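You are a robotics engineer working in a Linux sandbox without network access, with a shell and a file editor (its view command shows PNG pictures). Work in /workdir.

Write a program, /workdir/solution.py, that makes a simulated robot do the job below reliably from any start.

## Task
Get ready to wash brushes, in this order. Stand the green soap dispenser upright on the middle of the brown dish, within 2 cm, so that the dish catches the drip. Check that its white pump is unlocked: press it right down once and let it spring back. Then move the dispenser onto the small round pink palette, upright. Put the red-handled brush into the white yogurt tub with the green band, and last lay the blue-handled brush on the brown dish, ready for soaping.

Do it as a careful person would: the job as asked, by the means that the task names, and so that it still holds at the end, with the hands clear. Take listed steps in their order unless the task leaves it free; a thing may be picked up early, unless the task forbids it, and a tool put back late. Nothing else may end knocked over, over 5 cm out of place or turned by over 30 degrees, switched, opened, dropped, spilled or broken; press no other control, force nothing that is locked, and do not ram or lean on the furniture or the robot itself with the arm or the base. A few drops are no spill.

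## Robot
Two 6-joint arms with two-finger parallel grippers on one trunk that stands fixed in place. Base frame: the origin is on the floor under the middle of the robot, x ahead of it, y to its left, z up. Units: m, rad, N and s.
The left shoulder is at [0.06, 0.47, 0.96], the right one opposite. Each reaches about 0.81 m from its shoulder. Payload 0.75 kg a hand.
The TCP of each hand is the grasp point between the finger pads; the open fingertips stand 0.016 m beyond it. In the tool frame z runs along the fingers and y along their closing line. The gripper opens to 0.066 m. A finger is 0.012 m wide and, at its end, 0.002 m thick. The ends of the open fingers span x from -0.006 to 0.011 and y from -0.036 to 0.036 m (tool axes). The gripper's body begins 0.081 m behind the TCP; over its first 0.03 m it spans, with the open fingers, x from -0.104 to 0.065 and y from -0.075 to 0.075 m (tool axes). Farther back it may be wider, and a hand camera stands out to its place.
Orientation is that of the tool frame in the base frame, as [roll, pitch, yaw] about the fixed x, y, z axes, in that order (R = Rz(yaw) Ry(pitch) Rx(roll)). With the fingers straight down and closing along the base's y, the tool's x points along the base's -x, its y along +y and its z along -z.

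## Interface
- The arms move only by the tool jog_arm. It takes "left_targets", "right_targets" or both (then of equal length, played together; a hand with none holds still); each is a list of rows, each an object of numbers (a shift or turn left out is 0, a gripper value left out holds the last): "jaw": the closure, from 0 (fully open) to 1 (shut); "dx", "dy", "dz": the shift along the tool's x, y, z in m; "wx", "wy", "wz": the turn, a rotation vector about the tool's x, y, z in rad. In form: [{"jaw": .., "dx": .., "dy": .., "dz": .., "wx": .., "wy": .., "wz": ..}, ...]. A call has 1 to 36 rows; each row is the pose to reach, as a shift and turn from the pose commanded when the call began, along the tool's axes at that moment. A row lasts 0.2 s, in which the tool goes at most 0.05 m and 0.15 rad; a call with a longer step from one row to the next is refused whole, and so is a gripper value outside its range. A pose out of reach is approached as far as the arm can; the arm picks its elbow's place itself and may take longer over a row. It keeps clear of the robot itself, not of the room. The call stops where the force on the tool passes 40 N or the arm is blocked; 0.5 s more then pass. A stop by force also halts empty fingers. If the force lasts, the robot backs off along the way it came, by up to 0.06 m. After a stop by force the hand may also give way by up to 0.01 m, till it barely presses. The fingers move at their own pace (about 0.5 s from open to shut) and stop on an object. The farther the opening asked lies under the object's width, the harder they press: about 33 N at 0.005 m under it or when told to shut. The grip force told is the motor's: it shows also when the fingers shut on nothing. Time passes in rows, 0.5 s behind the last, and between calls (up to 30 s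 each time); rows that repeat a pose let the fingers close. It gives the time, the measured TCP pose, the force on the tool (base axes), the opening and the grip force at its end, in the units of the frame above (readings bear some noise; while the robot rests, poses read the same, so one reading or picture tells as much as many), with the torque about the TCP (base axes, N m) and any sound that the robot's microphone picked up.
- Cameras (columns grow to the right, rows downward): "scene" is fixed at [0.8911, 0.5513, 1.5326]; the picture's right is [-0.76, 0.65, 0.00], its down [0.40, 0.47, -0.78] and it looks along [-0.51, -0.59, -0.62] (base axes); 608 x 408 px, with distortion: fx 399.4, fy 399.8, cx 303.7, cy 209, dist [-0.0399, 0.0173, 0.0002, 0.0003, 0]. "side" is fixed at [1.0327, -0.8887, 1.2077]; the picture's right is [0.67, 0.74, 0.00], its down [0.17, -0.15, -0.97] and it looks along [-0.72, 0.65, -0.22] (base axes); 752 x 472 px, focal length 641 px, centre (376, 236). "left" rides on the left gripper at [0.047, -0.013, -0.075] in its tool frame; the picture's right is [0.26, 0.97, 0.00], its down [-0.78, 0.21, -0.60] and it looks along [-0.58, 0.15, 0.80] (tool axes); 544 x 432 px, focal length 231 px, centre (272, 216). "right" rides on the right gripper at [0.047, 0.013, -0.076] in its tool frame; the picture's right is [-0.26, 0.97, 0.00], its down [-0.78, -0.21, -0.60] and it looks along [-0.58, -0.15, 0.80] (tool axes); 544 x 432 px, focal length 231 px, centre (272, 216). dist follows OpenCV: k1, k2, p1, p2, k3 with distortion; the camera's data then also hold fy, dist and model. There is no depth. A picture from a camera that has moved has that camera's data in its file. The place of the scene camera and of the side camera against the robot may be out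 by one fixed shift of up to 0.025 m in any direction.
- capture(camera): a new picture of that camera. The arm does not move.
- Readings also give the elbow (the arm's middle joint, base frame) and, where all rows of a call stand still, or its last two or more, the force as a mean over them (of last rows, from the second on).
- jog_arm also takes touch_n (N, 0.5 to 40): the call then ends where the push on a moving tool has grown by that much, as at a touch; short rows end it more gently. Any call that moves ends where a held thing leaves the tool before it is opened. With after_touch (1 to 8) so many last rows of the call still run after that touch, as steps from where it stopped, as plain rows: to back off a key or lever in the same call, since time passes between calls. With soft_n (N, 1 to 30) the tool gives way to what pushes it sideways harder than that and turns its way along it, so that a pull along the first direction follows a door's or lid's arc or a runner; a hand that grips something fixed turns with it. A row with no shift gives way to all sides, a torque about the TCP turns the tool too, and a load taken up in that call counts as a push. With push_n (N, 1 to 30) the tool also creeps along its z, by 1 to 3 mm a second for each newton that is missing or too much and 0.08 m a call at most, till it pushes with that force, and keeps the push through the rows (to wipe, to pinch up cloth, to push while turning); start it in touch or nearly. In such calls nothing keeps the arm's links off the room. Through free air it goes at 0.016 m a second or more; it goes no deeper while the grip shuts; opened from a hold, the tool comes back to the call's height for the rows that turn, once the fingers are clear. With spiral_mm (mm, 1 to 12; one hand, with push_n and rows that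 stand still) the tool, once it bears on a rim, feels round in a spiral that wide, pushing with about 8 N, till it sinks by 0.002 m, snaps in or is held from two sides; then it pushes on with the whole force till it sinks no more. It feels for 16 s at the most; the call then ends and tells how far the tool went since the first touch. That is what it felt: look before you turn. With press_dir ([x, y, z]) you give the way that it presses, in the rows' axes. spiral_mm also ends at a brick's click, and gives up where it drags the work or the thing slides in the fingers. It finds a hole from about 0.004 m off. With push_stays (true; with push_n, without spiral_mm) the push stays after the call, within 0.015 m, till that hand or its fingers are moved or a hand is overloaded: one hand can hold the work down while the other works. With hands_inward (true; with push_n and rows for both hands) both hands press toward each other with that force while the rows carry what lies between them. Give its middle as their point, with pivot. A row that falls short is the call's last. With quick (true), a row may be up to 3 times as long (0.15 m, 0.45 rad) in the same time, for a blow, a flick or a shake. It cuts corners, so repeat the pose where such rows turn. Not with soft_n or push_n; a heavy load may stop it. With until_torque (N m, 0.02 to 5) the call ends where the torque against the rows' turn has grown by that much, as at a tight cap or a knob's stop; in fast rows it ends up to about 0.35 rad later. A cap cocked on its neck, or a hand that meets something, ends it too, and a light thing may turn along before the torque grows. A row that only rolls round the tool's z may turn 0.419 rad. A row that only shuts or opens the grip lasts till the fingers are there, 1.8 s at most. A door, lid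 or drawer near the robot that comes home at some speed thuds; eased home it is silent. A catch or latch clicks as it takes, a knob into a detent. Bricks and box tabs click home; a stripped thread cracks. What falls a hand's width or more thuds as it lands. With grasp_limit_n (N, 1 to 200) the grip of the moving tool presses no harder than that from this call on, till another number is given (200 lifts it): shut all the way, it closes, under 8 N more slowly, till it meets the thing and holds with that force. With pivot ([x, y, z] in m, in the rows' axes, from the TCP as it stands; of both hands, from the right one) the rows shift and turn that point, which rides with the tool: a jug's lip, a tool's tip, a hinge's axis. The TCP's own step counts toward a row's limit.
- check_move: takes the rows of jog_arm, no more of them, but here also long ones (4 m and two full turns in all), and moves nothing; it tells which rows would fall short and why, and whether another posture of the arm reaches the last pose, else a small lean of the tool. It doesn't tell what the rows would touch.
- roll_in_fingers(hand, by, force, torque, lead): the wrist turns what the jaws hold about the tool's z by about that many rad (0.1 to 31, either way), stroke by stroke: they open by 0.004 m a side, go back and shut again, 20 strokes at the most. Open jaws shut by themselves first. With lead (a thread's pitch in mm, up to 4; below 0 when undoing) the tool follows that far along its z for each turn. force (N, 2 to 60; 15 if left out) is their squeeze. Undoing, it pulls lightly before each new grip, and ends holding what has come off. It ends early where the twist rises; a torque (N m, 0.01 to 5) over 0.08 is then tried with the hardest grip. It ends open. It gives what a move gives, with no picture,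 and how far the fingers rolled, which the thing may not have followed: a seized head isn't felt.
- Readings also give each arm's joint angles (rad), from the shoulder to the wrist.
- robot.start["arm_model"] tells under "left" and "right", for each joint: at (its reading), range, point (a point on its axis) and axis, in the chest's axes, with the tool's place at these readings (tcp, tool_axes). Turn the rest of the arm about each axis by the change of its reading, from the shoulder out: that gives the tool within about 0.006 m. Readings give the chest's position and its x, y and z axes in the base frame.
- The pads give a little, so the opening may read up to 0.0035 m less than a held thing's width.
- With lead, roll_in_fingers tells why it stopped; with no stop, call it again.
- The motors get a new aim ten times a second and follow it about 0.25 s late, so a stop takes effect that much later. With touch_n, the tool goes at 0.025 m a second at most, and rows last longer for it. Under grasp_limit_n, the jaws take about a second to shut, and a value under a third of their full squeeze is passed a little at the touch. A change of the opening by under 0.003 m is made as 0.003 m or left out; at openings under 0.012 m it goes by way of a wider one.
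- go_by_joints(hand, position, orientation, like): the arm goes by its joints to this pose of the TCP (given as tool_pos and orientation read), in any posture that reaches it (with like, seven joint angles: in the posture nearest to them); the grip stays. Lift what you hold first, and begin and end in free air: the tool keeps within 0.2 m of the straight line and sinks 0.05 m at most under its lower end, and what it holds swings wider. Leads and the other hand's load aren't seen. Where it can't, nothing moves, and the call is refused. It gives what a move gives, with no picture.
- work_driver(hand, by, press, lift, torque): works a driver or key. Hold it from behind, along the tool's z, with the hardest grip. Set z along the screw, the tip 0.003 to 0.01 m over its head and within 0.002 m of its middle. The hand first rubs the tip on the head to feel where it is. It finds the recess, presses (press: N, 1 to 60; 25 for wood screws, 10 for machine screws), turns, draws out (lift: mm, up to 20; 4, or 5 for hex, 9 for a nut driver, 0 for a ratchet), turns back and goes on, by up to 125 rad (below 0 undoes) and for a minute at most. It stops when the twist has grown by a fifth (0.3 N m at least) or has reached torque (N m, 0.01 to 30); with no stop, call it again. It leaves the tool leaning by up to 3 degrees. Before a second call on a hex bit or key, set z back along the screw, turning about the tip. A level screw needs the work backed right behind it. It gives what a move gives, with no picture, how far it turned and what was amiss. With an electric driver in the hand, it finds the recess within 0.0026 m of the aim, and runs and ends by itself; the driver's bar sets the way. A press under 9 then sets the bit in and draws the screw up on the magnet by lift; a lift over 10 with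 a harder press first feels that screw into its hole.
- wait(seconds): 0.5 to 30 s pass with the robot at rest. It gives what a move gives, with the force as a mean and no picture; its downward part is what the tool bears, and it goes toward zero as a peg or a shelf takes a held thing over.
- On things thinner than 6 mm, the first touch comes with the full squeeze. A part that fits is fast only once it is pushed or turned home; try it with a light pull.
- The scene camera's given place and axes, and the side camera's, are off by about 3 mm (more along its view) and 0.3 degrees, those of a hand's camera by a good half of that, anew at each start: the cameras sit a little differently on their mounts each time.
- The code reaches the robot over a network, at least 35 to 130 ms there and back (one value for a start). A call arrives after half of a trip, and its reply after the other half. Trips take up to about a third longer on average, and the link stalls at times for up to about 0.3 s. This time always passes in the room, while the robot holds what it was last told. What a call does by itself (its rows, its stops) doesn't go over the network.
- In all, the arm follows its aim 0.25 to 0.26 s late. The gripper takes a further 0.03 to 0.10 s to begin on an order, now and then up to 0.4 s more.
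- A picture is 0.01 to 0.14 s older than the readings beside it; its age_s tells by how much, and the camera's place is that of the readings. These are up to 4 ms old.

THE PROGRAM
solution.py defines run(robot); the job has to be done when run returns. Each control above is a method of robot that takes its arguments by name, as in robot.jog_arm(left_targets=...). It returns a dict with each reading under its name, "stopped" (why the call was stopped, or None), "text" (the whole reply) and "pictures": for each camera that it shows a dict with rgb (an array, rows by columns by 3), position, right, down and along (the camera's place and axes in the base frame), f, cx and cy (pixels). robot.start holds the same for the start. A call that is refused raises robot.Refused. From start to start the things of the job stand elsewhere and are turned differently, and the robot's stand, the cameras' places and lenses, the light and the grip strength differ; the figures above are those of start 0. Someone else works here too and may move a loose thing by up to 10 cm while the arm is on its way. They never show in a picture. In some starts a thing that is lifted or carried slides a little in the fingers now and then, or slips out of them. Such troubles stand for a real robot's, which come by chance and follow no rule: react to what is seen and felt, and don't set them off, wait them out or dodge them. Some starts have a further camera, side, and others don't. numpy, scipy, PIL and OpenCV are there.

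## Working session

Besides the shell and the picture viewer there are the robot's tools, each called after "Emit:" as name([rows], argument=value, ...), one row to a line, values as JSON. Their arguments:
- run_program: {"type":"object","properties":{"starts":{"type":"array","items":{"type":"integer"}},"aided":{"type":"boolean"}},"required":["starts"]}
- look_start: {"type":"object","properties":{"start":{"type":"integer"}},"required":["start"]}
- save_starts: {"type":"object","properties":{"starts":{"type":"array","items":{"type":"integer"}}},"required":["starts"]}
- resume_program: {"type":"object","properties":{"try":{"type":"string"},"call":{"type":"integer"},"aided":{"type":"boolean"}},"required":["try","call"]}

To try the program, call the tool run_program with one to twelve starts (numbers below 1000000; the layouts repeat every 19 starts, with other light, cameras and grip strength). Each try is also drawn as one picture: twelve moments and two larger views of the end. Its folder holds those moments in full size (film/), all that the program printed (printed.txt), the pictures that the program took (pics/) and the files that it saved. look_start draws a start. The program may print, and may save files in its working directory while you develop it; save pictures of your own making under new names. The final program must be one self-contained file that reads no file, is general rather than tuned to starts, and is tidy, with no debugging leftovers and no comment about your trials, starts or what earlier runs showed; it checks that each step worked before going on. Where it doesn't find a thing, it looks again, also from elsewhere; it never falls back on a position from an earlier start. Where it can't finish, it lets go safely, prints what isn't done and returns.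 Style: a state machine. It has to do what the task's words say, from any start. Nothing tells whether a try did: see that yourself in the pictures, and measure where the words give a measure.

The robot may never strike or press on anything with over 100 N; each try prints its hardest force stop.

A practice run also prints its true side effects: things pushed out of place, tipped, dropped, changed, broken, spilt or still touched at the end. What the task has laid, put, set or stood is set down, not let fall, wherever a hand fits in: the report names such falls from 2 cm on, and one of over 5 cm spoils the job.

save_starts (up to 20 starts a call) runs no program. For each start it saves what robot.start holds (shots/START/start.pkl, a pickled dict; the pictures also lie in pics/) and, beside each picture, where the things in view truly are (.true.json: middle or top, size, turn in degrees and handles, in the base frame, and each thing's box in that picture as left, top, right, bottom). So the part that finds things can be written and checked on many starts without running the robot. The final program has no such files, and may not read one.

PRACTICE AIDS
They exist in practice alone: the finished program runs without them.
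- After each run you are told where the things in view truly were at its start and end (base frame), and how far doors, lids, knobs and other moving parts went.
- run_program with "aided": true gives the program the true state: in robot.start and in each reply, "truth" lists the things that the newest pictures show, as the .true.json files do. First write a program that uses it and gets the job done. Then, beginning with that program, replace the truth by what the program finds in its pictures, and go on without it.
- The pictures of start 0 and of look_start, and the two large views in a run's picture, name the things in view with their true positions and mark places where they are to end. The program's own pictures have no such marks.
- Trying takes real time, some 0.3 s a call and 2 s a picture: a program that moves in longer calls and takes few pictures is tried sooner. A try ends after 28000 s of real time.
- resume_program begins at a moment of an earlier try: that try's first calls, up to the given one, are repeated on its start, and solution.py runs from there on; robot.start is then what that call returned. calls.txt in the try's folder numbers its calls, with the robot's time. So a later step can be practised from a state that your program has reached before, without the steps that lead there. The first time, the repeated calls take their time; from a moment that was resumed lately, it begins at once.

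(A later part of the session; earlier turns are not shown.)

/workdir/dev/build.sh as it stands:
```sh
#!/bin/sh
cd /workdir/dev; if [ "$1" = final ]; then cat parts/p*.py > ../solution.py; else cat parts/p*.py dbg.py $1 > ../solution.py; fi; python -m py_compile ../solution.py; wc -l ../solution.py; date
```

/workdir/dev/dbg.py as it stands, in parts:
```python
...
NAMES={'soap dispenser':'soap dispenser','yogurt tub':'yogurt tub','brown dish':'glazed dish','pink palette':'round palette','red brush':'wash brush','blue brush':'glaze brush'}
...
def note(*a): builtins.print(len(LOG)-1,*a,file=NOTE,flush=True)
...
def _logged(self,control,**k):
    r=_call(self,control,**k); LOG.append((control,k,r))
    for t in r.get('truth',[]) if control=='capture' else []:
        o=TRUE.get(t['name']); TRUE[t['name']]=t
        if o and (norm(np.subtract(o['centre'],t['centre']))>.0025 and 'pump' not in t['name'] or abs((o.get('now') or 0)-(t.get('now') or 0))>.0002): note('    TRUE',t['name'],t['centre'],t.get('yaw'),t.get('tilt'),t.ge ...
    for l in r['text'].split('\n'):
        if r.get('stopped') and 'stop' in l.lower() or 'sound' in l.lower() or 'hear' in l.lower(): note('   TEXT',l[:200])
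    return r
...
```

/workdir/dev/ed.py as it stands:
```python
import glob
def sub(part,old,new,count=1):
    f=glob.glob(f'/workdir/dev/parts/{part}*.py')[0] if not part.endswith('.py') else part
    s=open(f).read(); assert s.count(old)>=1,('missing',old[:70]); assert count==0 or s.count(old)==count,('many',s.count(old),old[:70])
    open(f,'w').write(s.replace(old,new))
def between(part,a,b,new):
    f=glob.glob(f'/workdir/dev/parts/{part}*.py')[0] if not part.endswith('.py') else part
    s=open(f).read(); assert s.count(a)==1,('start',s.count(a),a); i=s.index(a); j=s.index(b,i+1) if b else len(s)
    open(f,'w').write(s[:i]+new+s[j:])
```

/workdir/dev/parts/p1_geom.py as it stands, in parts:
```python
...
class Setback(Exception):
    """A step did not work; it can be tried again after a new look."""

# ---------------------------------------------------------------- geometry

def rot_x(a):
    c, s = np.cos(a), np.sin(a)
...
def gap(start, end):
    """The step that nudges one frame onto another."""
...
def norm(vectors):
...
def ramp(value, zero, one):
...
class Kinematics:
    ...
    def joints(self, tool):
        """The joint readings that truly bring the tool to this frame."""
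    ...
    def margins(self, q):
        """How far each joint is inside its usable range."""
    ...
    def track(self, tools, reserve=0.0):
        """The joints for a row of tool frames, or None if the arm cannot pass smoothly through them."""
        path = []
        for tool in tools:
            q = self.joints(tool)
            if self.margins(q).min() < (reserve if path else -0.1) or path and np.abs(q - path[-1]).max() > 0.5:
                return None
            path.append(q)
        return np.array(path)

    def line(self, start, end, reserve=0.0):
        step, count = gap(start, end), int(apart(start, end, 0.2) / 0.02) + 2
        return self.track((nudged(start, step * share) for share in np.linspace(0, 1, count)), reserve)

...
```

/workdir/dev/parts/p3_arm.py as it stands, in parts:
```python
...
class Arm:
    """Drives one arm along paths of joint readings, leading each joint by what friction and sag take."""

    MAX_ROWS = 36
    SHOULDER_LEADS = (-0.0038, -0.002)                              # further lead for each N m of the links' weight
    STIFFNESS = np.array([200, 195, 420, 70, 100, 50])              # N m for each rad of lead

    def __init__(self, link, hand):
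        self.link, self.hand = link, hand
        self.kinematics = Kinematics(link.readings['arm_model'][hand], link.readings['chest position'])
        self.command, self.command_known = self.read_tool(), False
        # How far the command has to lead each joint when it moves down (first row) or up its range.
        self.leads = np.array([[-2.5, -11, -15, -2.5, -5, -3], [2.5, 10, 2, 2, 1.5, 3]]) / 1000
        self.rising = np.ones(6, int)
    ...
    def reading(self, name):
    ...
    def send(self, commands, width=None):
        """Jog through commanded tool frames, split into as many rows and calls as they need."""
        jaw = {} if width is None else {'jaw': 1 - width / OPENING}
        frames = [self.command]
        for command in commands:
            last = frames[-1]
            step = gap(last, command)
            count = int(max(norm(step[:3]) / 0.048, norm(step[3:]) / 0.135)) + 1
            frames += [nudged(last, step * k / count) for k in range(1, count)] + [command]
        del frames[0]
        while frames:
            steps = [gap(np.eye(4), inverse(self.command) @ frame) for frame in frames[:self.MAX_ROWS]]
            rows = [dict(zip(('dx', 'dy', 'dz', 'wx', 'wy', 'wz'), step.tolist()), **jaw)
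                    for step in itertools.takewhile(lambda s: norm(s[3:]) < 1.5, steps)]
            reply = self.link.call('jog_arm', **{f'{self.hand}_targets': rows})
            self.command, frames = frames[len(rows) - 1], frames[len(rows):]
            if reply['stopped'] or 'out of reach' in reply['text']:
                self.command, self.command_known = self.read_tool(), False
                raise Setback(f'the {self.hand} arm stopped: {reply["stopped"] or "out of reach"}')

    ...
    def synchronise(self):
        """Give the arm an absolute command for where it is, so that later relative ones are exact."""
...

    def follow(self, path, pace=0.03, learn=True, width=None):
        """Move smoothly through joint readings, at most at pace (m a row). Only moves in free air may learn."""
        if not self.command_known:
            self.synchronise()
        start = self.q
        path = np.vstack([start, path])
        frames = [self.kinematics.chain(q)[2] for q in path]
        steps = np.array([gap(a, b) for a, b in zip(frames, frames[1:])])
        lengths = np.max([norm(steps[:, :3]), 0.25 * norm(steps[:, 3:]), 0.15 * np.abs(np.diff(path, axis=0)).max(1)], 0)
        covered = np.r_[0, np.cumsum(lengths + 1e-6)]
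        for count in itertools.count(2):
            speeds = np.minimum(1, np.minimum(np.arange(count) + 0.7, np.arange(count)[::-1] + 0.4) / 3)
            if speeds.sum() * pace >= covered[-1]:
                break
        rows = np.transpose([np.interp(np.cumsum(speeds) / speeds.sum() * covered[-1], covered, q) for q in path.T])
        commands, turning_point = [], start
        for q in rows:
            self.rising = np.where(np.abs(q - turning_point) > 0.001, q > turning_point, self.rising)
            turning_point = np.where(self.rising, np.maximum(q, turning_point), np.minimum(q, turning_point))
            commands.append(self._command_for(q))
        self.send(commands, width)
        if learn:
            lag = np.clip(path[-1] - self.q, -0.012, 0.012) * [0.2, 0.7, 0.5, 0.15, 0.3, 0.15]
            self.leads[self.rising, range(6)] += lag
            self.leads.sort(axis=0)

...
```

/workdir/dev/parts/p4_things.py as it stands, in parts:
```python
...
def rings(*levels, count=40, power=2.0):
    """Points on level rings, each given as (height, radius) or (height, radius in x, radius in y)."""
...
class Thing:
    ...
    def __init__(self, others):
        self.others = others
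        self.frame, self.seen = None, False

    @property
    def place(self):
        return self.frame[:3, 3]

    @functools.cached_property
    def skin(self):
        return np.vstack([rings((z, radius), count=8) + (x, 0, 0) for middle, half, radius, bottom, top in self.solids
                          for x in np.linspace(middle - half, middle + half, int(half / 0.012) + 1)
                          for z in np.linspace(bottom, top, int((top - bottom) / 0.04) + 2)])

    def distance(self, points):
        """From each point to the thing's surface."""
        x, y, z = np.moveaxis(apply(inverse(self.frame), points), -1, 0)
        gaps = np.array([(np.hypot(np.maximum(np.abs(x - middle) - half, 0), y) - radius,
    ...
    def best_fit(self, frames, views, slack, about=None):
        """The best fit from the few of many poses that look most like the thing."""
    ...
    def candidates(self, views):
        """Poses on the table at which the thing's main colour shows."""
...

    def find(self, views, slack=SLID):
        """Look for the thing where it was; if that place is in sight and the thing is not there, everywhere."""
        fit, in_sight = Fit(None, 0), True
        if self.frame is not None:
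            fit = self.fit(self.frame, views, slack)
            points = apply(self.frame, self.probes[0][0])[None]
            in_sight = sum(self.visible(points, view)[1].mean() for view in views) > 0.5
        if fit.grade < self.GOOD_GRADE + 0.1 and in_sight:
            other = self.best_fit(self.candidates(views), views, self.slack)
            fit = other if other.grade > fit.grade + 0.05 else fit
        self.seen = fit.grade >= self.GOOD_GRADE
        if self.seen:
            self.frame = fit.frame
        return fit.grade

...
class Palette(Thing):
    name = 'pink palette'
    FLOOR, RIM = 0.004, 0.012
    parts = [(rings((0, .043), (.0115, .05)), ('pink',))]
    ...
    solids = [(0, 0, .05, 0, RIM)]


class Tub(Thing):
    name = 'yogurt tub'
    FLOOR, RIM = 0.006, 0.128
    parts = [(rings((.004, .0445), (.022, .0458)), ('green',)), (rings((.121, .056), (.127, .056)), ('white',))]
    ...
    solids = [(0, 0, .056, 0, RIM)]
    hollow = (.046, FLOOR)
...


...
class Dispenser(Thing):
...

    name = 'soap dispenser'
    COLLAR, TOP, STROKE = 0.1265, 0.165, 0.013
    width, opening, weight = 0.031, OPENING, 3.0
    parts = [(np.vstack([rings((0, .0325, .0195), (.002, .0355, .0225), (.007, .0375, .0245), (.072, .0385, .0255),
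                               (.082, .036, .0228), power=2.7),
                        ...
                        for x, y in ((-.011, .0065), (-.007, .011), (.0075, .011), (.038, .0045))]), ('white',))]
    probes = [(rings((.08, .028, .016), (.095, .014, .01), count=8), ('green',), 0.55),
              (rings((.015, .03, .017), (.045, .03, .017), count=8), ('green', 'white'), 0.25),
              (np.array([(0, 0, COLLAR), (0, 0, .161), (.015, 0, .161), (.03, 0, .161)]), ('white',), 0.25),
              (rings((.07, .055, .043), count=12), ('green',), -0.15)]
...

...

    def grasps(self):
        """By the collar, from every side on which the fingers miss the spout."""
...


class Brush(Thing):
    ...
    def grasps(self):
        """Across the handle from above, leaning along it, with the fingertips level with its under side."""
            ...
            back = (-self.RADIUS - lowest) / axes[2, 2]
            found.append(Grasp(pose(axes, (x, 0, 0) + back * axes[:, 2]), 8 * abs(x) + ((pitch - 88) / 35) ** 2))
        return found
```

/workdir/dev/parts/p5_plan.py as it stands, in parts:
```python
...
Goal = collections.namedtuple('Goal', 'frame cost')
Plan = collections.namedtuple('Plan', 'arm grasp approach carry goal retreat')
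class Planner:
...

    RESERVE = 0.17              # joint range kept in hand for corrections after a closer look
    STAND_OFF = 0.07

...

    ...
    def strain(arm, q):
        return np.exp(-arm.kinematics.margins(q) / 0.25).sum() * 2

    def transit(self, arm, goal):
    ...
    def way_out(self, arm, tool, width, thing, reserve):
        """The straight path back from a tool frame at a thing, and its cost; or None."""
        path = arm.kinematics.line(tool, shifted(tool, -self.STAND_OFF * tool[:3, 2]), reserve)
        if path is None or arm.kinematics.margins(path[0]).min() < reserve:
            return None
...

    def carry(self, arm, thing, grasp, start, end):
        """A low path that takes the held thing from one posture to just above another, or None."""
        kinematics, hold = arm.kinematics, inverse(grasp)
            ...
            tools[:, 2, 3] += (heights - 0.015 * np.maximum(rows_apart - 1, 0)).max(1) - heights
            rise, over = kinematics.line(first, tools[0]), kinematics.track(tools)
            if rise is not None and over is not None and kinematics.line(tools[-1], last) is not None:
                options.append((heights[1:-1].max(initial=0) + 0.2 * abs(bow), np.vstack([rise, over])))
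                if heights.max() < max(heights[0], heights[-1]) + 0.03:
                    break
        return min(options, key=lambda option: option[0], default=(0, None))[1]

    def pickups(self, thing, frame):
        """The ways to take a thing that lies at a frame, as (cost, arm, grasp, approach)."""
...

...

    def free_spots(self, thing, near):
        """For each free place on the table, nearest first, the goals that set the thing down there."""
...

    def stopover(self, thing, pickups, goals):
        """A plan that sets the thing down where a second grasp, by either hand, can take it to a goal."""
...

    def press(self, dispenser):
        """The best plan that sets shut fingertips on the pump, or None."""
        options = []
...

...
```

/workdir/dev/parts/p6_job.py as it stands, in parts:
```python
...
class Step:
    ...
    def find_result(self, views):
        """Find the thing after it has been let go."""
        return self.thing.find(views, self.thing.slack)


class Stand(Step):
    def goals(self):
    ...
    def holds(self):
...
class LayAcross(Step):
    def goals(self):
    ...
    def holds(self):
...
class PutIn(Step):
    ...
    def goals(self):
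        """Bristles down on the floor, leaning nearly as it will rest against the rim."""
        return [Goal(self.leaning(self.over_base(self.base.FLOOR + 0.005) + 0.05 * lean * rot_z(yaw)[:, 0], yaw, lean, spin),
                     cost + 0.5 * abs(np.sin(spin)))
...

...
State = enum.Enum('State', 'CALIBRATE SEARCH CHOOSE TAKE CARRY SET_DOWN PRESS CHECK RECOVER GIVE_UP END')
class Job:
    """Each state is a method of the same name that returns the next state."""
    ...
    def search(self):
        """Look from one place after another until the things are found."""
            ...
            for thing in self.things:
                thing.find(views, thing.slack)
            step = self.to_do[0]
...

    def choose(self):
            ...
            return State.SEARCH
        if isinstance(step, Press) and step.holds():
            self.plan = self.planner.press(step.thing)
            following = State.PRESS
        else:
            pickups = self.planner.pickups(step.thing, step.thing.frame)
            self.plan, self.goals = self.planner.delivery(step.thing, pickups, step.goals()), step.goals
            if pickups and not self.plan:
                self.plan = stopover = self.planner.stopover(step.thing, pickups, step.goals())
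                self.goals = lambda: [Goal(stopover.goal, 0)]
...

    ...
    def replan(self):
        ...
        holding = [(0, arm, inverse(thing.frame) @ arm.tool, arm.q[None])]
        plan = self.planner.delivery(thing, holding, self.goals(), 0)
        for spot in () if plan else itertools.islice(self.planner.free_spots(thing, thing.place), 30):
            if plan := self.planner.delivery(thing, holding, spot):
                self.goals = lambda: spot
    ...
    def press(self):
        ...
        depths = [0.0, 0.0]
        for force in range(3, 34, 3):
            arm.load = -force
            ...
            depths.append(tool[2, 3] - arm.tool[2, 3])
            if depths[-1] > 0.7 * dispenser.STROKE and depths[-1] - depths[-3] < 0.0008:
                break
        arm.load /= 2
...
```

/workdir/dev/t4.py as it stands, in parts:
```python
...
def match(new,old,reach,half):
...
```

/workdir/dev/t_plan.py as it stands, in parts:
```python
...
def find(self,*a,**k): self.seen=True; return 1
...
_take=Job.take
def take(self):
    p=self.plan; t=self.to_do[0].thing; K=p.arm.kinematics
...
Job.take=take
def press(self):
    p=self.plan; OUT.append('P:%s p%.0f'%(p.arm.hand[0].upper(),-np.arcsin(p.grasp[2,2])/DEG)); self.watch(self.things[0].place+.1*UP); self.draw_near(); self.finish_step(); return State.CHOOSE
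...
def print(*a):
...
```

View /workdir/runs/007_start8/film.png

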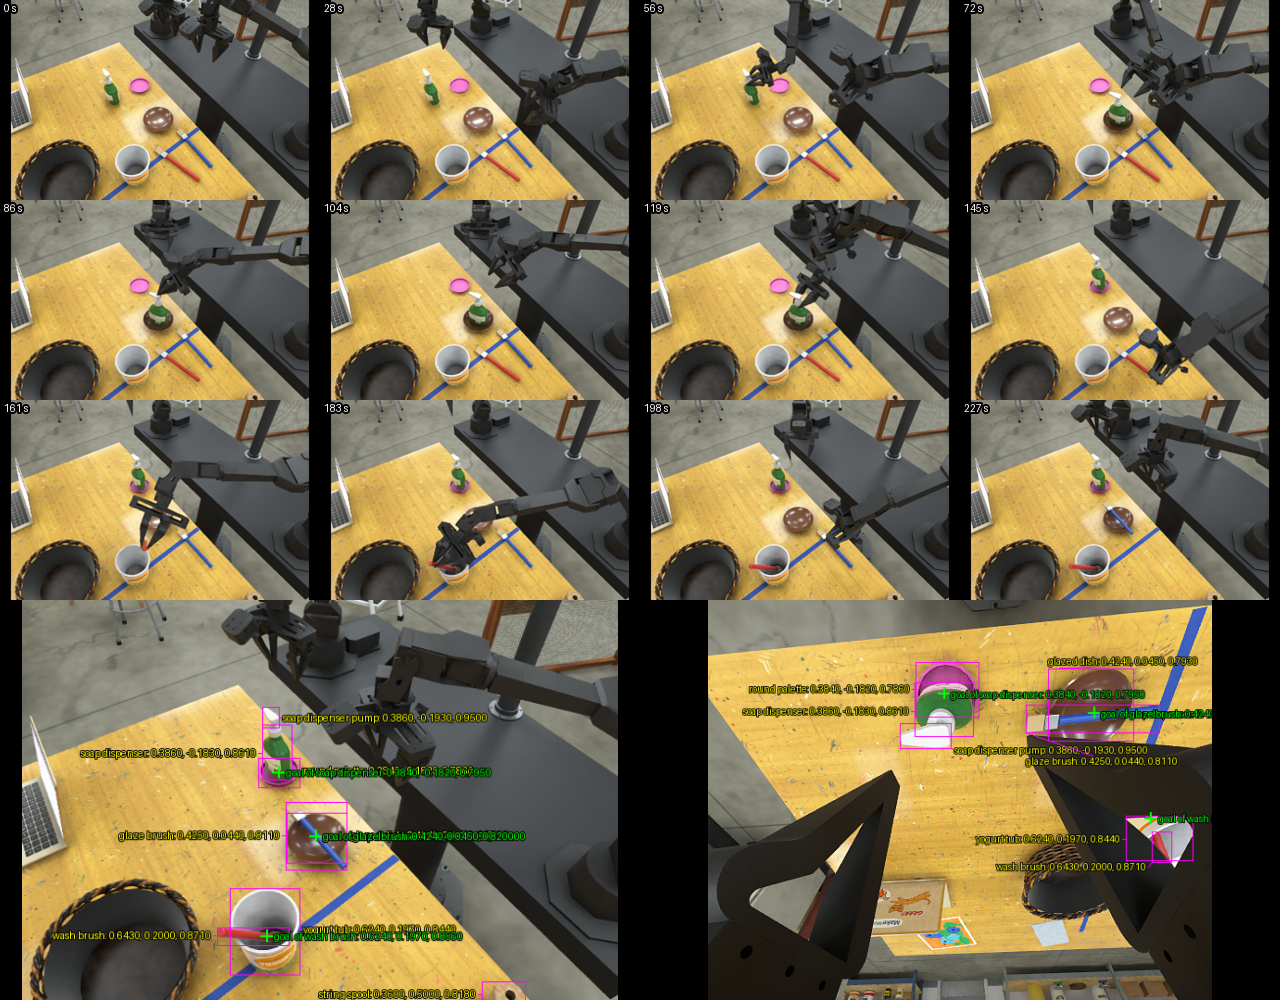

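```bash
cd /workdir/dev; python - <<'E'
from ed import *
sub('dbg.py',"    for t in r.get('truth',[]) if control=='capture' else []:\n","    for t in [t for t in r.get('truth',[]) if t['name'] in NAMES.values() or 'pump' in t['name']] if control=='capture' else []:\n")
E
cat > x2.py <<'E'
def _run(robot):
    J=Job(robot)
    for a in J.arms.values(): a.follow(np.linspace(a.q,a.rest,10))
    for a in J.arms.values():
        def Q(b): s=1.2-b/2; return np.array([-.6*a.side,s,b,0,2.25-s-b,0])
        def mv(q,tag,pace=.012):
            try: a.follow(np.linspace(a.q,q,6),pace,learn=False); st=''
            except Setback as e: st='STOP '+str(e)[60:110]
            note('X',a.hand[0],tag,'%.2f'%a.q[2],'%.0f'%norm(a.reading('ft_force')),st)
        mv(Q(1.5),'go',.03)
        B=[1.3,1.1,.95,.8,.65,.5,.35,.2]
        for b in B: mv(Q(b),'out')
        for b in B[::-1][1:]: mv(Q(b),'in')
        for seq,tag in ((B[1:],'zout'),(B[::-1][1:],'zin')):
            for b in seq:
                q=Q(b); m=q.copy()
                if tag=='zout': m[1]=a.q[1]-.004
                else: m=a.q; m[1]=q[1]-.004; m[2]-=.002
                mv(m,tag+'1'); mv(q,tag+'2')
        a.follow(np.linspace(a.q,a.rest,10))
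E
./build.sh x2.py
```

```text
1572 ../solution.py
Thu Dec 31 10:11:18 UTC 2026
```

Emit:
run_program(starts=[8,3], aided=true)

```text
start 8: the program ran to its end; ended at 213 s after 105 calls; force stops 15, the hardest at 40 N; side effects: none; picture: runs/008_start8/film.png
truly, at the start (base frame, m): soap dispenser middle [0.531, -0.179, 0.848], turned 90.0 degrees; glazed dish middle [0.424, 0.045, 0.793], turned 2.0 degrees; soap dispenser pump middle [0.531, -0.189, 0.938], slid to -0.0 (shut 0.0, open 0.013); round palette middle [0.384, -0.182, 0.786], turned 132.0 degrees; wash brush middle [0.475, 0.249, 0.786], turned -73.0 degrees; yogurt tub middle [0.624, 0.197, 0.844], turned 157.0 degrees; glaze brush middle [0.377, 0.231, 0.786], turned -88.0 degrees
truly, at the end (base frame, m): soap dispenser middle [0.531, -0.179, 0.848], turned 90.0 degrees; glazed dish middle [0.424, 0.045, 0.793], turned 2.0 degrees; soap dispenser pump middle [0.531, -0.189, 0.938], slid to -0.0 (shut 0.0, open 0.013); round palette middle [0.384, -0.182, 0.786], turned 132.0 degrees; wash brush middle [0.475, 0.249, 0.786], turned -73.0 degrees; yogurt tub middle [0.624, 0.197, 0.844], turned 157.0 degrees; glaze brush middle [0.377, 0.231, 0.786], turned -88.0 degrees; string spool middle [0.36, 0.5, 0.818], turned 90.0 degrees; twine offcut middle [0.46, 0.504, 0.782]
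truly, parts that move: soap dispenser pump slides from 0 (shut) to 13 (open) mm: -0 at the start, -0 to -0 on the way, -0 at the end; stickered laptop lid turns from 0 (shut) to 135 (open) degrees: 107 at the start, 107 to 107 on the way, 107 at the end

start 3: the program ran to its end; ended at 210 s after 99 calls; force stops 7, the hardest at 40 N; side effects: none; picture: runs/008_start3/film.png
truly, at the start (base frame, m): soap dispenser middle [0.507, -0.294, 0.848], turned 90.0 degrees; glazed dish middle [0.61, -0.093, 0.793], turned -52.0 degrees; soap dispenser pump middle [0.507, -0.304, 0.938], slid to -0.0 (shut 0.0, open 0.013); round palette middle [0.376, -0.183, 0.786], turned 47.0 degrees; wash brush middle [0.545, 0.247, 0.786], turned -175.0 degrees; yogurt tub middle [0.645, 0.103, 0.844], turned -175.0 degrees; glaze brush middle [0.37, 0.25, 0.786], turned -115.0 degrees
truly, at the end (base frame, m): soap dispenser middle [0.507, -0.294, 0.848], turned 90.0 degrees; glazed dish middle [0.61, -0.093, 0.793], turned -52.0 degrees; soap dispenser pump middle [0.507, -0.304, 0.938], slid to -0.0 (shut 0.0, open 0.013); round palette middle [0.376, -0.183, 0.786], turned 47.0 degrees; wash brush middle [0.545, 0.247, 0.786], turned -175.0 degrees; yogurt tub middle [0.645, 0.103, 0.844], turned -175.0 degrees; glaze brush middle [0.37, 0.25, 0.786], turned -115.0 degrees; string spool middle [0.36, 0.45, 0.818], turned 90.0 degrees; twine offcut middle [0.46, 0.454, 0.782]
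truly, parts that move: soap dispenser pump slides from 0 (shut) to 13 (open) mm: -0 at the start, -0 to -0 on the way, -0 at the end; stickered laptop lid turns from 0 (shut) to 135 (open) degrees: 107 at the start, 107 to 107 on the way, 107 at the end
```

```bash
cd /workdir/runs; for d in 008*; do echo $d; grep ' X ' $d/notes.txt | awk '{k=$3 substr($4,1,3); if(k!=p) printf "\n%s: ",k; p=k; printf "%s=%s%s ",$5,$6,($7=="STOP"?"!":"")}'; echo; done
```

```text
008_start3

lgo: 1.50=15 
lout: 1.30=19 1.10=21 0.95=24 0.80=26 0.65=30 0.50=34 0.36=34 0.23=32 
lin: 0.34=12! 0.37=27! 0.39=30! 0.79=31 0.95=28 1.10=24 1.30=22 
lzou: 1.10=8 1.10=5 0.95=9 0.96=12 0.80=9 0.81=8 0.65=6 0.66=10 0.50=7 0.50=6 0.34=9 0.36=14 0.20=8 0.21=6 
lzin: 0.20=11 0.36=6 0.36=8 0.51=31 0.50=20 0.66=8 0.66=9 0.81=9 0.80=9 0.95=18 0.95=12 1.11=4 1.10=10 1.31=20 
rgo: 1.50=14 
rout: 1.31=19 1.10=22 0.95=24 0.80=28 0.65=31 0.51=16 0.37=37 0.19=30 
rin: 0.35=2! 0.45=35! 0.65=36 0.80=32 0.95=28 1.10=25 1.30=22 
rzou: 1.10=15 1.10=10 0.95=9 0.95=6 0.80=7 0.80=25 0.65=19 0.65=28 0.49=11 0.51=9 0.35=22 0.37=28 0.22=19 0.20=31 
rzin: 0.19=13 0.35=32 0.34=30 0.51=27 0.50=9 0.66=35 0.65=17 0.80=28 0.80=9 0.95=27 0.95=8 1.10=22 1.10=8 1.30=22 
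008_start8

lgo: 1.49=17 
lout: 1.30=21 1.09=24 0.95=26 0.80=29 0.66=33 0.51=36 0.37=39 0.23=35 
lin: 0.32=37! 0.38=38! 0.45=36! 0.55=34! 0.95=29 1.10=26 1.30=23 
lzou: 1.10=10 1.10=16 0.95=10 0.95=9 0.80=11 0.80=20 0.65=10 0.65=14 0.49=12 0.53=20 0.35=25 0.36=13 0.14=22 0.19=18 
lzin: 0.18=33 0.37=29 0.36=13 0.39=19! 0.40=13! 0.46=29! 0.46=26! 0.81=4 0.80=7 0.95=5 0.95=11 1.10=10 1.11=9 1.30=6 
rgo: 1.50=16 
rout: 1.30=20 1.10=22 0.96=25 0.80=28 0.65=20 0.51=35 0.36=36 0.23=33 
rin: 0.33=26! 0.42=36! 0.65=35 0.80=32 0.94=29 1.10=25 1.30=21 
rzou: 1.10=7 1.10=18 0.94=9 0.96=4 0.79=10 0.81=6 0.64=10 0.67=20 0.50=11 0.53=34 0.34=18 0.36=26 0.19=15 0.20=12 
rzin: 0.19=13 0.37=3 0.37=4! 0.53=38 0.52=23 0.67=12 0.66=10 0.81=23 0.80=19 0.95=11 0.94=12 1.11=8 1.11=7 1.31=8 
```

```bash
cd /workdir/dev; cat > m3.py <<'E'
from ed import *
sub('p4',"FLOOR, RIM = 0.004, 0.012","FLOOR = RIM = 0.012")
sub('p4',"FLOOR, RIM = 0.006, 0.128","FLOOR, RIM = 0.004, 0.128")
sub('p6',"self.base.FLOOR + 0.005)","self.base.FLOOR + 0.006)")
between('p4',"    parts = [(np.vstack([rings((0, .0325","    probes = [(rings((.08, .028","""    parts = [(np.vstack([rings((0, .0335, .0205), (.001, .0355, .0225), (.006, .0375, .0245), (.0703, .0385, .0255),
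                               (.0803, .036, .0228), power=2.7),
                         rings((.0903, .0297, .0192), power=2.35), rings((.1003, .02, .0155), (.1093, .0115))]),
              ('green', 'white')),
             (rings((.1176, width / 2), (.1318, width / 2), count=24), ('white',)),
             (np.array([(x, side * y, z) for z in (.1553, .1633) for side in (1, -1)
                        for x, y in ((-.011, .0065), (-.007, .011), (.0075, .011), (.038, .0045))]), ('white',))]
""")
sub('p4',"0.1265, 0.165, 0.013","0.1247, 0.165, 0.013")
sub('p4',"(0, 0, .161), (.015, 0, .161), (.03, 0, .161)","(0, 0, .16), (.015, 0, .16), (.03, 0, .16)")
# arm: resume after a friction stop
between('p3',"    def follow(self","        start = self.q\n",'''    def follow(self, path, pace=0.03, learn=True, width=None):
        """Move through joint readings, at most at pace (m a row). Only moves in free air may learn the leads.

        With the elbow nearly straight, friction alone reads as a large force and may stop the arm:
        it then goes on, as long as it gets further.
        """
        for attempts_left in reversed(range(10)):
            before = self.q
            try:
                self._glide(path, pace, width)
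                break
            except ForceStop:
                if not attempts_left or self.q[2] > 1.2 or np.abs(self.q - before).max() < 0.003:
                    raise
                path, pace = path[min(norm(path - self.q).argmin() + 1, len(path) - 1):], min(pace, 0.02)
        if learn:
            self.leads[self.rising, range(6)] += np.clip(path[-1] - self.q, -0.012, 0.012) * self.LEARNING_RATE
            self.leads.sort(axis=0)

    def _glide(self, path, pace, width):
        if not self.command_known:
            self.synchronise()
''')
between('p3',"        self.send(commands, width)\n","    def line(","        self.send(commands, width)\n\n")
sub('p3',"    MAX_ROWS = 36\n","    MAX_ROWS = 36\n    LEARNING_RATE = np.array([0.2, 0.5, 0.4, 0.15, 0.3, 0.15])\n")
sub('p3',"""                raise Setback(f'the {self.hand} arm stopped: {reply["stopped"] or "out of reach"}')""","""                reason = reply['stopped'] or 'out of reach'
                raise (ForceStop if 'force on the tool' in reason else Setback)(reason)""")
sub('p3',"0.15 * np.abs(np.diff(path, axis=0)).max(1)], 0)\n","0.15 * np.abs(np.diff(path, axis=0)).max(1),\n                          0.5 * np.abs(np.diff(path[:, 2])) * ramp(path[1:, 2], 1.3, 0.9)], 0)\n")
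sub('p1','''

# ---------------------------------------------------------------- geometry''','''

class ForceStop(Setback):
    """A move was stopped by the force reading."""


# ---------------------------------------------------------------- geometry''')
sub('p1',"self.margins(q).min() < (reserve if path else -0.1) or","(self.margins(q) < (reserve if path else -0.1)).any() or")
# planner
sub('p5',"    RESERVE = 0.17              # joint range kept in hand for corrections after a closer look\n","""    RESERVE = 0.17                                          # joint range kept for corrections after a closer look
    EASY_RESERVE = np.array([.2, .2, .65, .2, .2, .2])      # the same, with the elbow well bent
""")
sub('p5',"        return np.exp(-arm.kinematics.margins(q) / 0.25).sum() * 2\n","        return 2 * np.exp(-arm.kinematics.margins(q) / 0.25).sum() + 20 * max(0, 1.1 - q[2]) ** 2\n")
sub('p5',"arm.kinematics.margins(path[0]).min() < reserve:","(arm.kinematics.margins(path[0]) < reserve).any():")
sub('p5','''just above another, or None."""''','''just above another, and its cost."""''')
between('p5',"                options.append((heights[1:-1]","    def pickups(",'''                climb = max(0, heights.max() - max(heights[0], heights[-1]) - 0.02)
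                options.append((20 * climb + 2 * abs(bow) + max(self.strain(arm, q) for q in over), np.vstack([rise, over])))
                if climb < 0.02:
                    break
        return min(options, key=lambda option: option[0], default=(np.inf, None))

''')
between('p5',"    def pickups(","    def free_spots(",'''    def pickups(self, thing, frame, reserve):
        """The ways to take a thing that lies at a frame, as (cost, arm, grasp, approach)."""
        found = []
        for arm, grasp in itertools.product(self.arms.values(), thing.grasps):
            if way := self.way_out(arm, frame @ grasp.tool, thing.opening, thing, reserve):
                found.append((grasp.cost + way[1], arm, grasp.tool, way[0][::-1]))
        return found

    def delivery(self, thing, pickups, goals, reserve):
        """The best plan that joins one of the pickups to one of the goals, or None."""
        options = []
        for (cost, arm, grasp, approach), goal in itertools.product(pickups, goals):
            q = arm.kinematics.joints(goal.frame @ grasp)
            if (arm.kinematics.margins(q) >= reserve).all():
                cost += goal.cost + 0.15 * np.abs(q - approach[-1]).sum()
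                options.append((cost + self.strain(arm, q), cost, Plan(arm, grasp, approach, None, goal.frame, None)))
        reachable = []
        for _, cost, plan in sorted(options, key=lambda option: option[0]):
            if way := self.way_out(plan.arm, plan.goal @ plan.grasp, thing.opening, thing, reserve):
                reachable.append((cost + way[1], plan._replace(retreat=way[0])))
            if len(reachable) == 40:
                break
        complete = []
        for cost, plan in sorted(reachable, key=lambda option: option[0]):
            extra, carry = self.carry(plan.arm, thing, plan.grasp, plan.approach[-1], plan.retreat[0], reserve)
            if carry is not None:
                complete.append((cost + extra, plan._replace(carry=carry)))
            if len(complete) == 12 or extra < 1:
                break
        return min(complete, key=lambda option: option[0], default=(0, None))[1]

''')
sub('p5',"grasp, start, end):","grasp, start, end, reserve):")
sub('p5',"kinematics.track(tools)\n","kinematics.track(tools, np.maximum(reserve - 0.08, 0))\n")
between('p5',"    def stopover(","    def press(",'''    def stopover(self, thing, pickups, goals, reserve):
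        """A plan that sets the thing down where a second grasp, by either hand, can take it to a goal."""
        if not pickups or not any(self.pickups(thing, goal.frame, reserve + 0.03) for goal in goals):
            return None
        for spot in itertools.islice(self.free_spots(thing, np.array([0.42, 0.3 * thing.place[1]])), 30):
            onward = []
            for frame, _ in spot:
                again = self.pickups(thing, frame, reserve + 0.03)
                if len(again) > 2 and self.delivery(thing, again, goals, reserve + 0.03):
                    onward.append(Goal(frame, 5 / len(again)))
            if plan := self.delivery(thing, pickups, onward, reserve):
                return plan
        return None

    def transfer(self, thing, goals):
        """A plan that brings the thing to a goal or on its way there, and whether it goes all the way."""
        for reserve in (self.EASY_RESERVE, self.RESERVE):
            pickups = self.pickups(thing, thing.frame, reserve)
            if plan := self.delivery(thing, pickups, goals, reserve):
                return plan, True
            if plan := self.stopover(thing, pickups, goals, reserve):
                return plan, False
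        raise Setback(f'no way was found to move the {thing.name}')

''')
sub('p4',"    def grasps(self):","    @functools.cached_property\n    def grasps(self):",2)
sub('p4',"8 * abs(x) +","150 * x ** 2 +")
between('p6',"        if isinstance(step, Press) and step.holds():","    def take(",'''        if isinstance(step, Press) and step.holds():
            self.plan = self.planner.press(step.thing)
            return State.PRESS
        plan, direct = self.planner.transfer(step.thing, step.goals())
        self.plan, self.goals = plan, step.goals if direct else lambda: [Goal(plan.goal, 0)]
        return State.TAKE

''')
sub('p5',"""        return min(options, key=lambda option: option[0], default=(0, None))[1]

    def lookout""","""        if not options:
            raise Setback('no way was found to press the pump')
        return min(options, key=lambda option: option[0])[1]

    def lookout""")
sub('p5',"on the pump, or None.","on the pump.")
sub('p6',"""        plan = self.planner.delivery(thing, holding, self.goals(), 0)
""","""        goals = [Goal(frame, cost + min(2, 5 * norm(gap(frame, self.plan.goal)[3:]))) for frame, cost in self.goals()]
        plan = self.planner.delivery(thing, holding, goals, 0)
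""")
sub('p6',"self.planner.delivery(thing, holding, spot):","self.planner.delivery(thing, holding, spot, 0):")
sub('p6',"for force in range(3, 34, 3):","for force in range(4, 33, 2):")
sub('p6',"""            if depths[-1] > 0.7 * dispenser.STROKE and depths[-1] - depths[-3] < 0.0008:
""","""            bottomed = depths[-1] - depths[-3] < 0.0006 or norm(arm.reading('ft_force')) > 35
            if depths[-1] > 0.8 * dispenser.STROKE and bottomed:
""")
# a thing that was pushed is near its old place
sub('p4',"    def find(self, views, slack=SLID):","    def find(self, views, slack=SLID, within=0.13):")
sub('p4',"""            other = self.best_fit(self.candidates(views), views, self.slack)
            fit =""","""            frames = self.candidates(views)
            if self.frame is not None:
                frames = frames[norm(frames[:, :2, 3] - self.place[:2]) < within]
            other = self.best_fit(frames, views, self.slack)
            fit =""")
sub('p4',"the thing is not there, everywhere.","the thing is not there, round about.")
sub('p6',"                thing.find(views, thing.slack)","                thing.find(views, thing.slack, np.inf)")
sub('p6',"self.thing.find(views, self.thing.slack)","self.thing.find(views, self.thing.slack, 0.25)")
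E
python m3.py; cat > sm.py <<'E'
import sys,glob,re
for d in sorted(sum([glob.glob(f'/workdir/runs/{a}*') for a in sys.argv[1:]],[]),key=lambda d:(d.split('_')[0],int(d.split('start')[-1]))):
    try: L=open(d+'/notes.txt').read().split('\n')
    except OSError: continue
    st=''.join({'CALIBRATE':'','SEARCH':'?','CHOOSE':'','TAKE':'t','CARRY':'c','SET_DOWN':'s','PRESS':'p','CHECK':'k','RECOVER':'R','GIVE_UP':'G'}[l.split()[2]] if ' STATE ' in l else '|' if 'PRINT Done' in l else l.split()[2][0].upper() if ' plan ' in l else '' for l in L)
    g={};bad=[]
    for l in L:
        m=re.match(r'(\d+) +find (\w+) \w+ (\S+) (UNSEEN)?',l)
        if m:
            e=re.search(r'err \((.*?)\)',l); e=max(abs(float(x)) for x in e[1].split()) if e else 0
            if m[4]: bad.append(f'{m[1]}:{m[2]}~{m[3]}')
            else: g.setdefault(m[2],[]).append(float(m[3]))
            if e>7 and not m[4]: bad.append(f'{m[1]}:{m[2]}ERR{e:.0f}@{m[3]}')
    print(d.split('/')[-1],st,L[-2].split()[-1],' '.join(f'{k[:2]}{min(v):.2f}' for k,v in g.items()))
    if bad: print('   ',' '.join(bad)[:330])
    for l in [l for l in L if 'PRINT' in l and 'Done' not in l or 'TEXT' in l and 'stop' not in l][:8]: print('   ',l[:170])
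E
(timeout 500 python t_plan.py 0 "range(0,19,2)" > o1 & timeout 500 python t_plan.py 0 "range(1,19,2)" > o2; wait; sort -n o1 o2 | sed 's/s:\(.\) x0 p/\1/g; s/ m0\.[0-9]*//g'); ./build.sh
```

```text
1592 ../solution.py
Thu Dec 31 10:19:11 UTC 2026Traceback (most recent call last):
  File "/workdir/dev/t_plan.py", line 55, in <module>
    setup(i,jit); OUT.clear(); t0=time.time(); J.run()
                                               ~~~~~^^
  File "/workdir/dev/parts/p6_job.py", line 107, in run
    state = getattr(self, state.name.lower())()
  File "/workdir/dev/parts/p6_job.py", line 218, in choose
    plan, direct = self.planner.transfer(step.thing, step.goals())
                   ~~~~~~~~~~~~~~~~~~~~~^^^^^^^^^^^^^^^^^^^^^^^^^^
  File "/workdir/dev/parts/p5_plan.py", line 202, in transfer
    pickups = self.pickups(thing, thing.frame, reserve)
  File "/workdir/dev/parts/p5_plan.py", line 150, in pickups
    if way := self.way_out(arm, frame @ grasp.tool, thing.opening, thing, reserve):
              ~~~~~~~~~~~~^^^^^^^^^^^^^^^^^^^^^^^^^^^^^^^^^^^^^^^^^^^^^^^^^^^^^^^^
  File "/workdir/dev/parts/p5_plan.py", line 107, in way_out
    if self.room.clearance(bodies, [thing]).min() < (0 if reserve else -0.003):
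                                                          ^^^^^^^
ValueError: The truth value of an array with more than one element is ambiguous. Use a.any() or a.all()
Traceback (most recent call last):
  File "/workdir/dev/t_plan.py", line 55, in <module>
    setup(i,jit); OUT.clear(); t0=time.time(); J.run()
                                               ~~~~~^^
  File "/workdir/dev/parts/p6_job.py", line 107, in run
    state = getattr(self, state.name.lower())()
  File "/workdir/dev/parts/p6_job.py", line 218, in choose
    plan, direct = self.planner.transfer(step.thing, step.goals())
                   ~~~~~~~~~~~~~~~~~~~~~^^^^^^^^^^^^^^^^^^^^^^^^^^
  File "/workdir/dev/parts/p5_plan.py", line 202, in transfer
    pickups = self.pickups(thing, thing.frame, reserve)
  File "/workdir/dev/parts/p5_plan.py", line 150, in pickups
    if way := self.way_out(arm, frame @ grasp.tool, thing.opening, thing, reserve):
              ~~~~~~~~~~~~^^^^^^^^^^^^^^^^^^^^^^^^^^^^^^^^^^^^^^^^^^^^^^^^^^^^^^^^
  File "/workdir/dev/parts/p5_plan.py", line 107, in way_out
    if self.room.clearance(bodies, [thing]).min() < (0 if reserve else -0.003):
                                                          ^^^^^^^
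ValueError: The truth value of an array with more than one element is ambiguous. Use a.any() or a.all()
```

```bash
cd /workdir/dev; python -c "
from ed import *
sub('p5','(0 if reserve else -0.003)','(0 if np.any(reserve) else -0.003)')"
cat > tp.sh <<'E'
#!/bin/sh
cd /workdir/dev; export OMP_NUM_THREADS=1 OPENBLAS_NUM_THREADS=1
timeout 540 python t_plan.py $1 "range($2,$3,2)" > o1 2>&1 & timeout 540 python t_plan.py $1 "range($2+1,$3,2)" > o2 2>&1; wait; sort -n o1 o2 | sed 's/s:\(.\) x-\?0 p/\1/g; s/ m0\.[0-9]*//g'
E
chmod +x tp.sh; ./tp.sh 0 0 19; ./build.sh
```

```text
0 23s R20>20 h47 | P:R p20 | R20>20 h47 | r:L x27 p78>78 h31 | r:L x-85 p78>15 h150 | b:L x27 p78>78 h13 | b:R x33 p56>56 h47
1 8s R10>10 h47 | P:R p20 | R10>10 h46 | r:L x-72 p78>30 h151 | nolook | b:R x-95 p56>56 h162
2 3s R20>20 h46 | P:R p30 | R20>20 h48 | r:L x-70 p90>0 h151 | b:R x-92 p66>66 h49
3 22s R20>20 h46 | P:R p30 | R20>20 h47 | r:L x-68 p78>-11 h152 | b:L x-17 p78>78 h12 | b:R x33 p56>56 h104
4 9s R10>10 h47 | P:R p30 | R20>20 h47 | r:L x25 p90>90 h34 | r:L x-68 p78>-11 h152 | b:L x-92 p66>66 h51
5 8s R10>10 h46 | P:L p30 | L10>10 h48 | r:L x-70 p90>19 h149 | b:L x-17 p78>78 h37 | b:L x-92 p66>66 h52
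6 7s R20>20 h48 | P:R p30 | R20>20 h47 | r:L x-68 p78>-11 h151 | nolook | b:L x-95 p56>56 h52
7 6s R20>20 h47 | P:L p30 | R10>10 h47 | r:L x-70 p90>27 h150 | b:L x-92 p66>66 h52
8 3s R20>20 h47 | P:L p30 | R20>20 h47 | r:L x-72 p78>11 h152 | b:L x-17 p78>78 h48
9 4s R20>20 h48 | P:R p30 | R20>20 h48 | r:L x-72 p78>11 h151 | b:L x-89 p78>78 h50
10 17s R10>10 h48 | P:L p20 | L20>20 h47 | r:L x25 p90>90 h12 | r:L x-68 p78>-11 h149 | b:L x-92 p66>66 h52
11 10s R10>10 h47 | P:R p30 | R20>20 h48 | nolook | r:L x-35 p90>15 h147 | b:R x-89 p78>78 h49
12 37s R20>20 h47 | P:R p30 | R20>20 h48 | r:L x30 p66>66 h13 | r:L x-68 p78>-11 h151 | b:R x-89 p78>78 h52
13 9s R20>20 h47 | P:R p20 | R20>20 h47 | r:L x-78 p56>50 h151 | nolook | b:L x23 p78>78 h31 | b:R x-95 p56>56 h143
14 7s L10>10 h45 | P:L p30 | L20>20 h48 | r:L x-89 p78>30 h154 | b:L x-89 p78>78 h50
15 10s R20>20 h47 | P:R p30 | R20>20 h47 | r:L x-70 p90>0 h152 | b:L x-87 p90>90 h49
16 3s R20>20 h47 | P:R p30 | R20>20 h48 | r:L x-72 p78>30 h152 | b:L x27 p78>78 h48
17 6s R20>20 h46 | P:R p30 | R20>20 h47 | nolook | r:L x-72 p78>11 h149 | b:L x-75 p66>66 h48
18 5s R20>20 h47 | P:R p30 | R20>20 h47 | r:L x-72 p78>11 h149 | b:L x-92 p66>66 h51
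1592 ../solution.py
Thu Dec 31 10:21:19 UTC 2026
```

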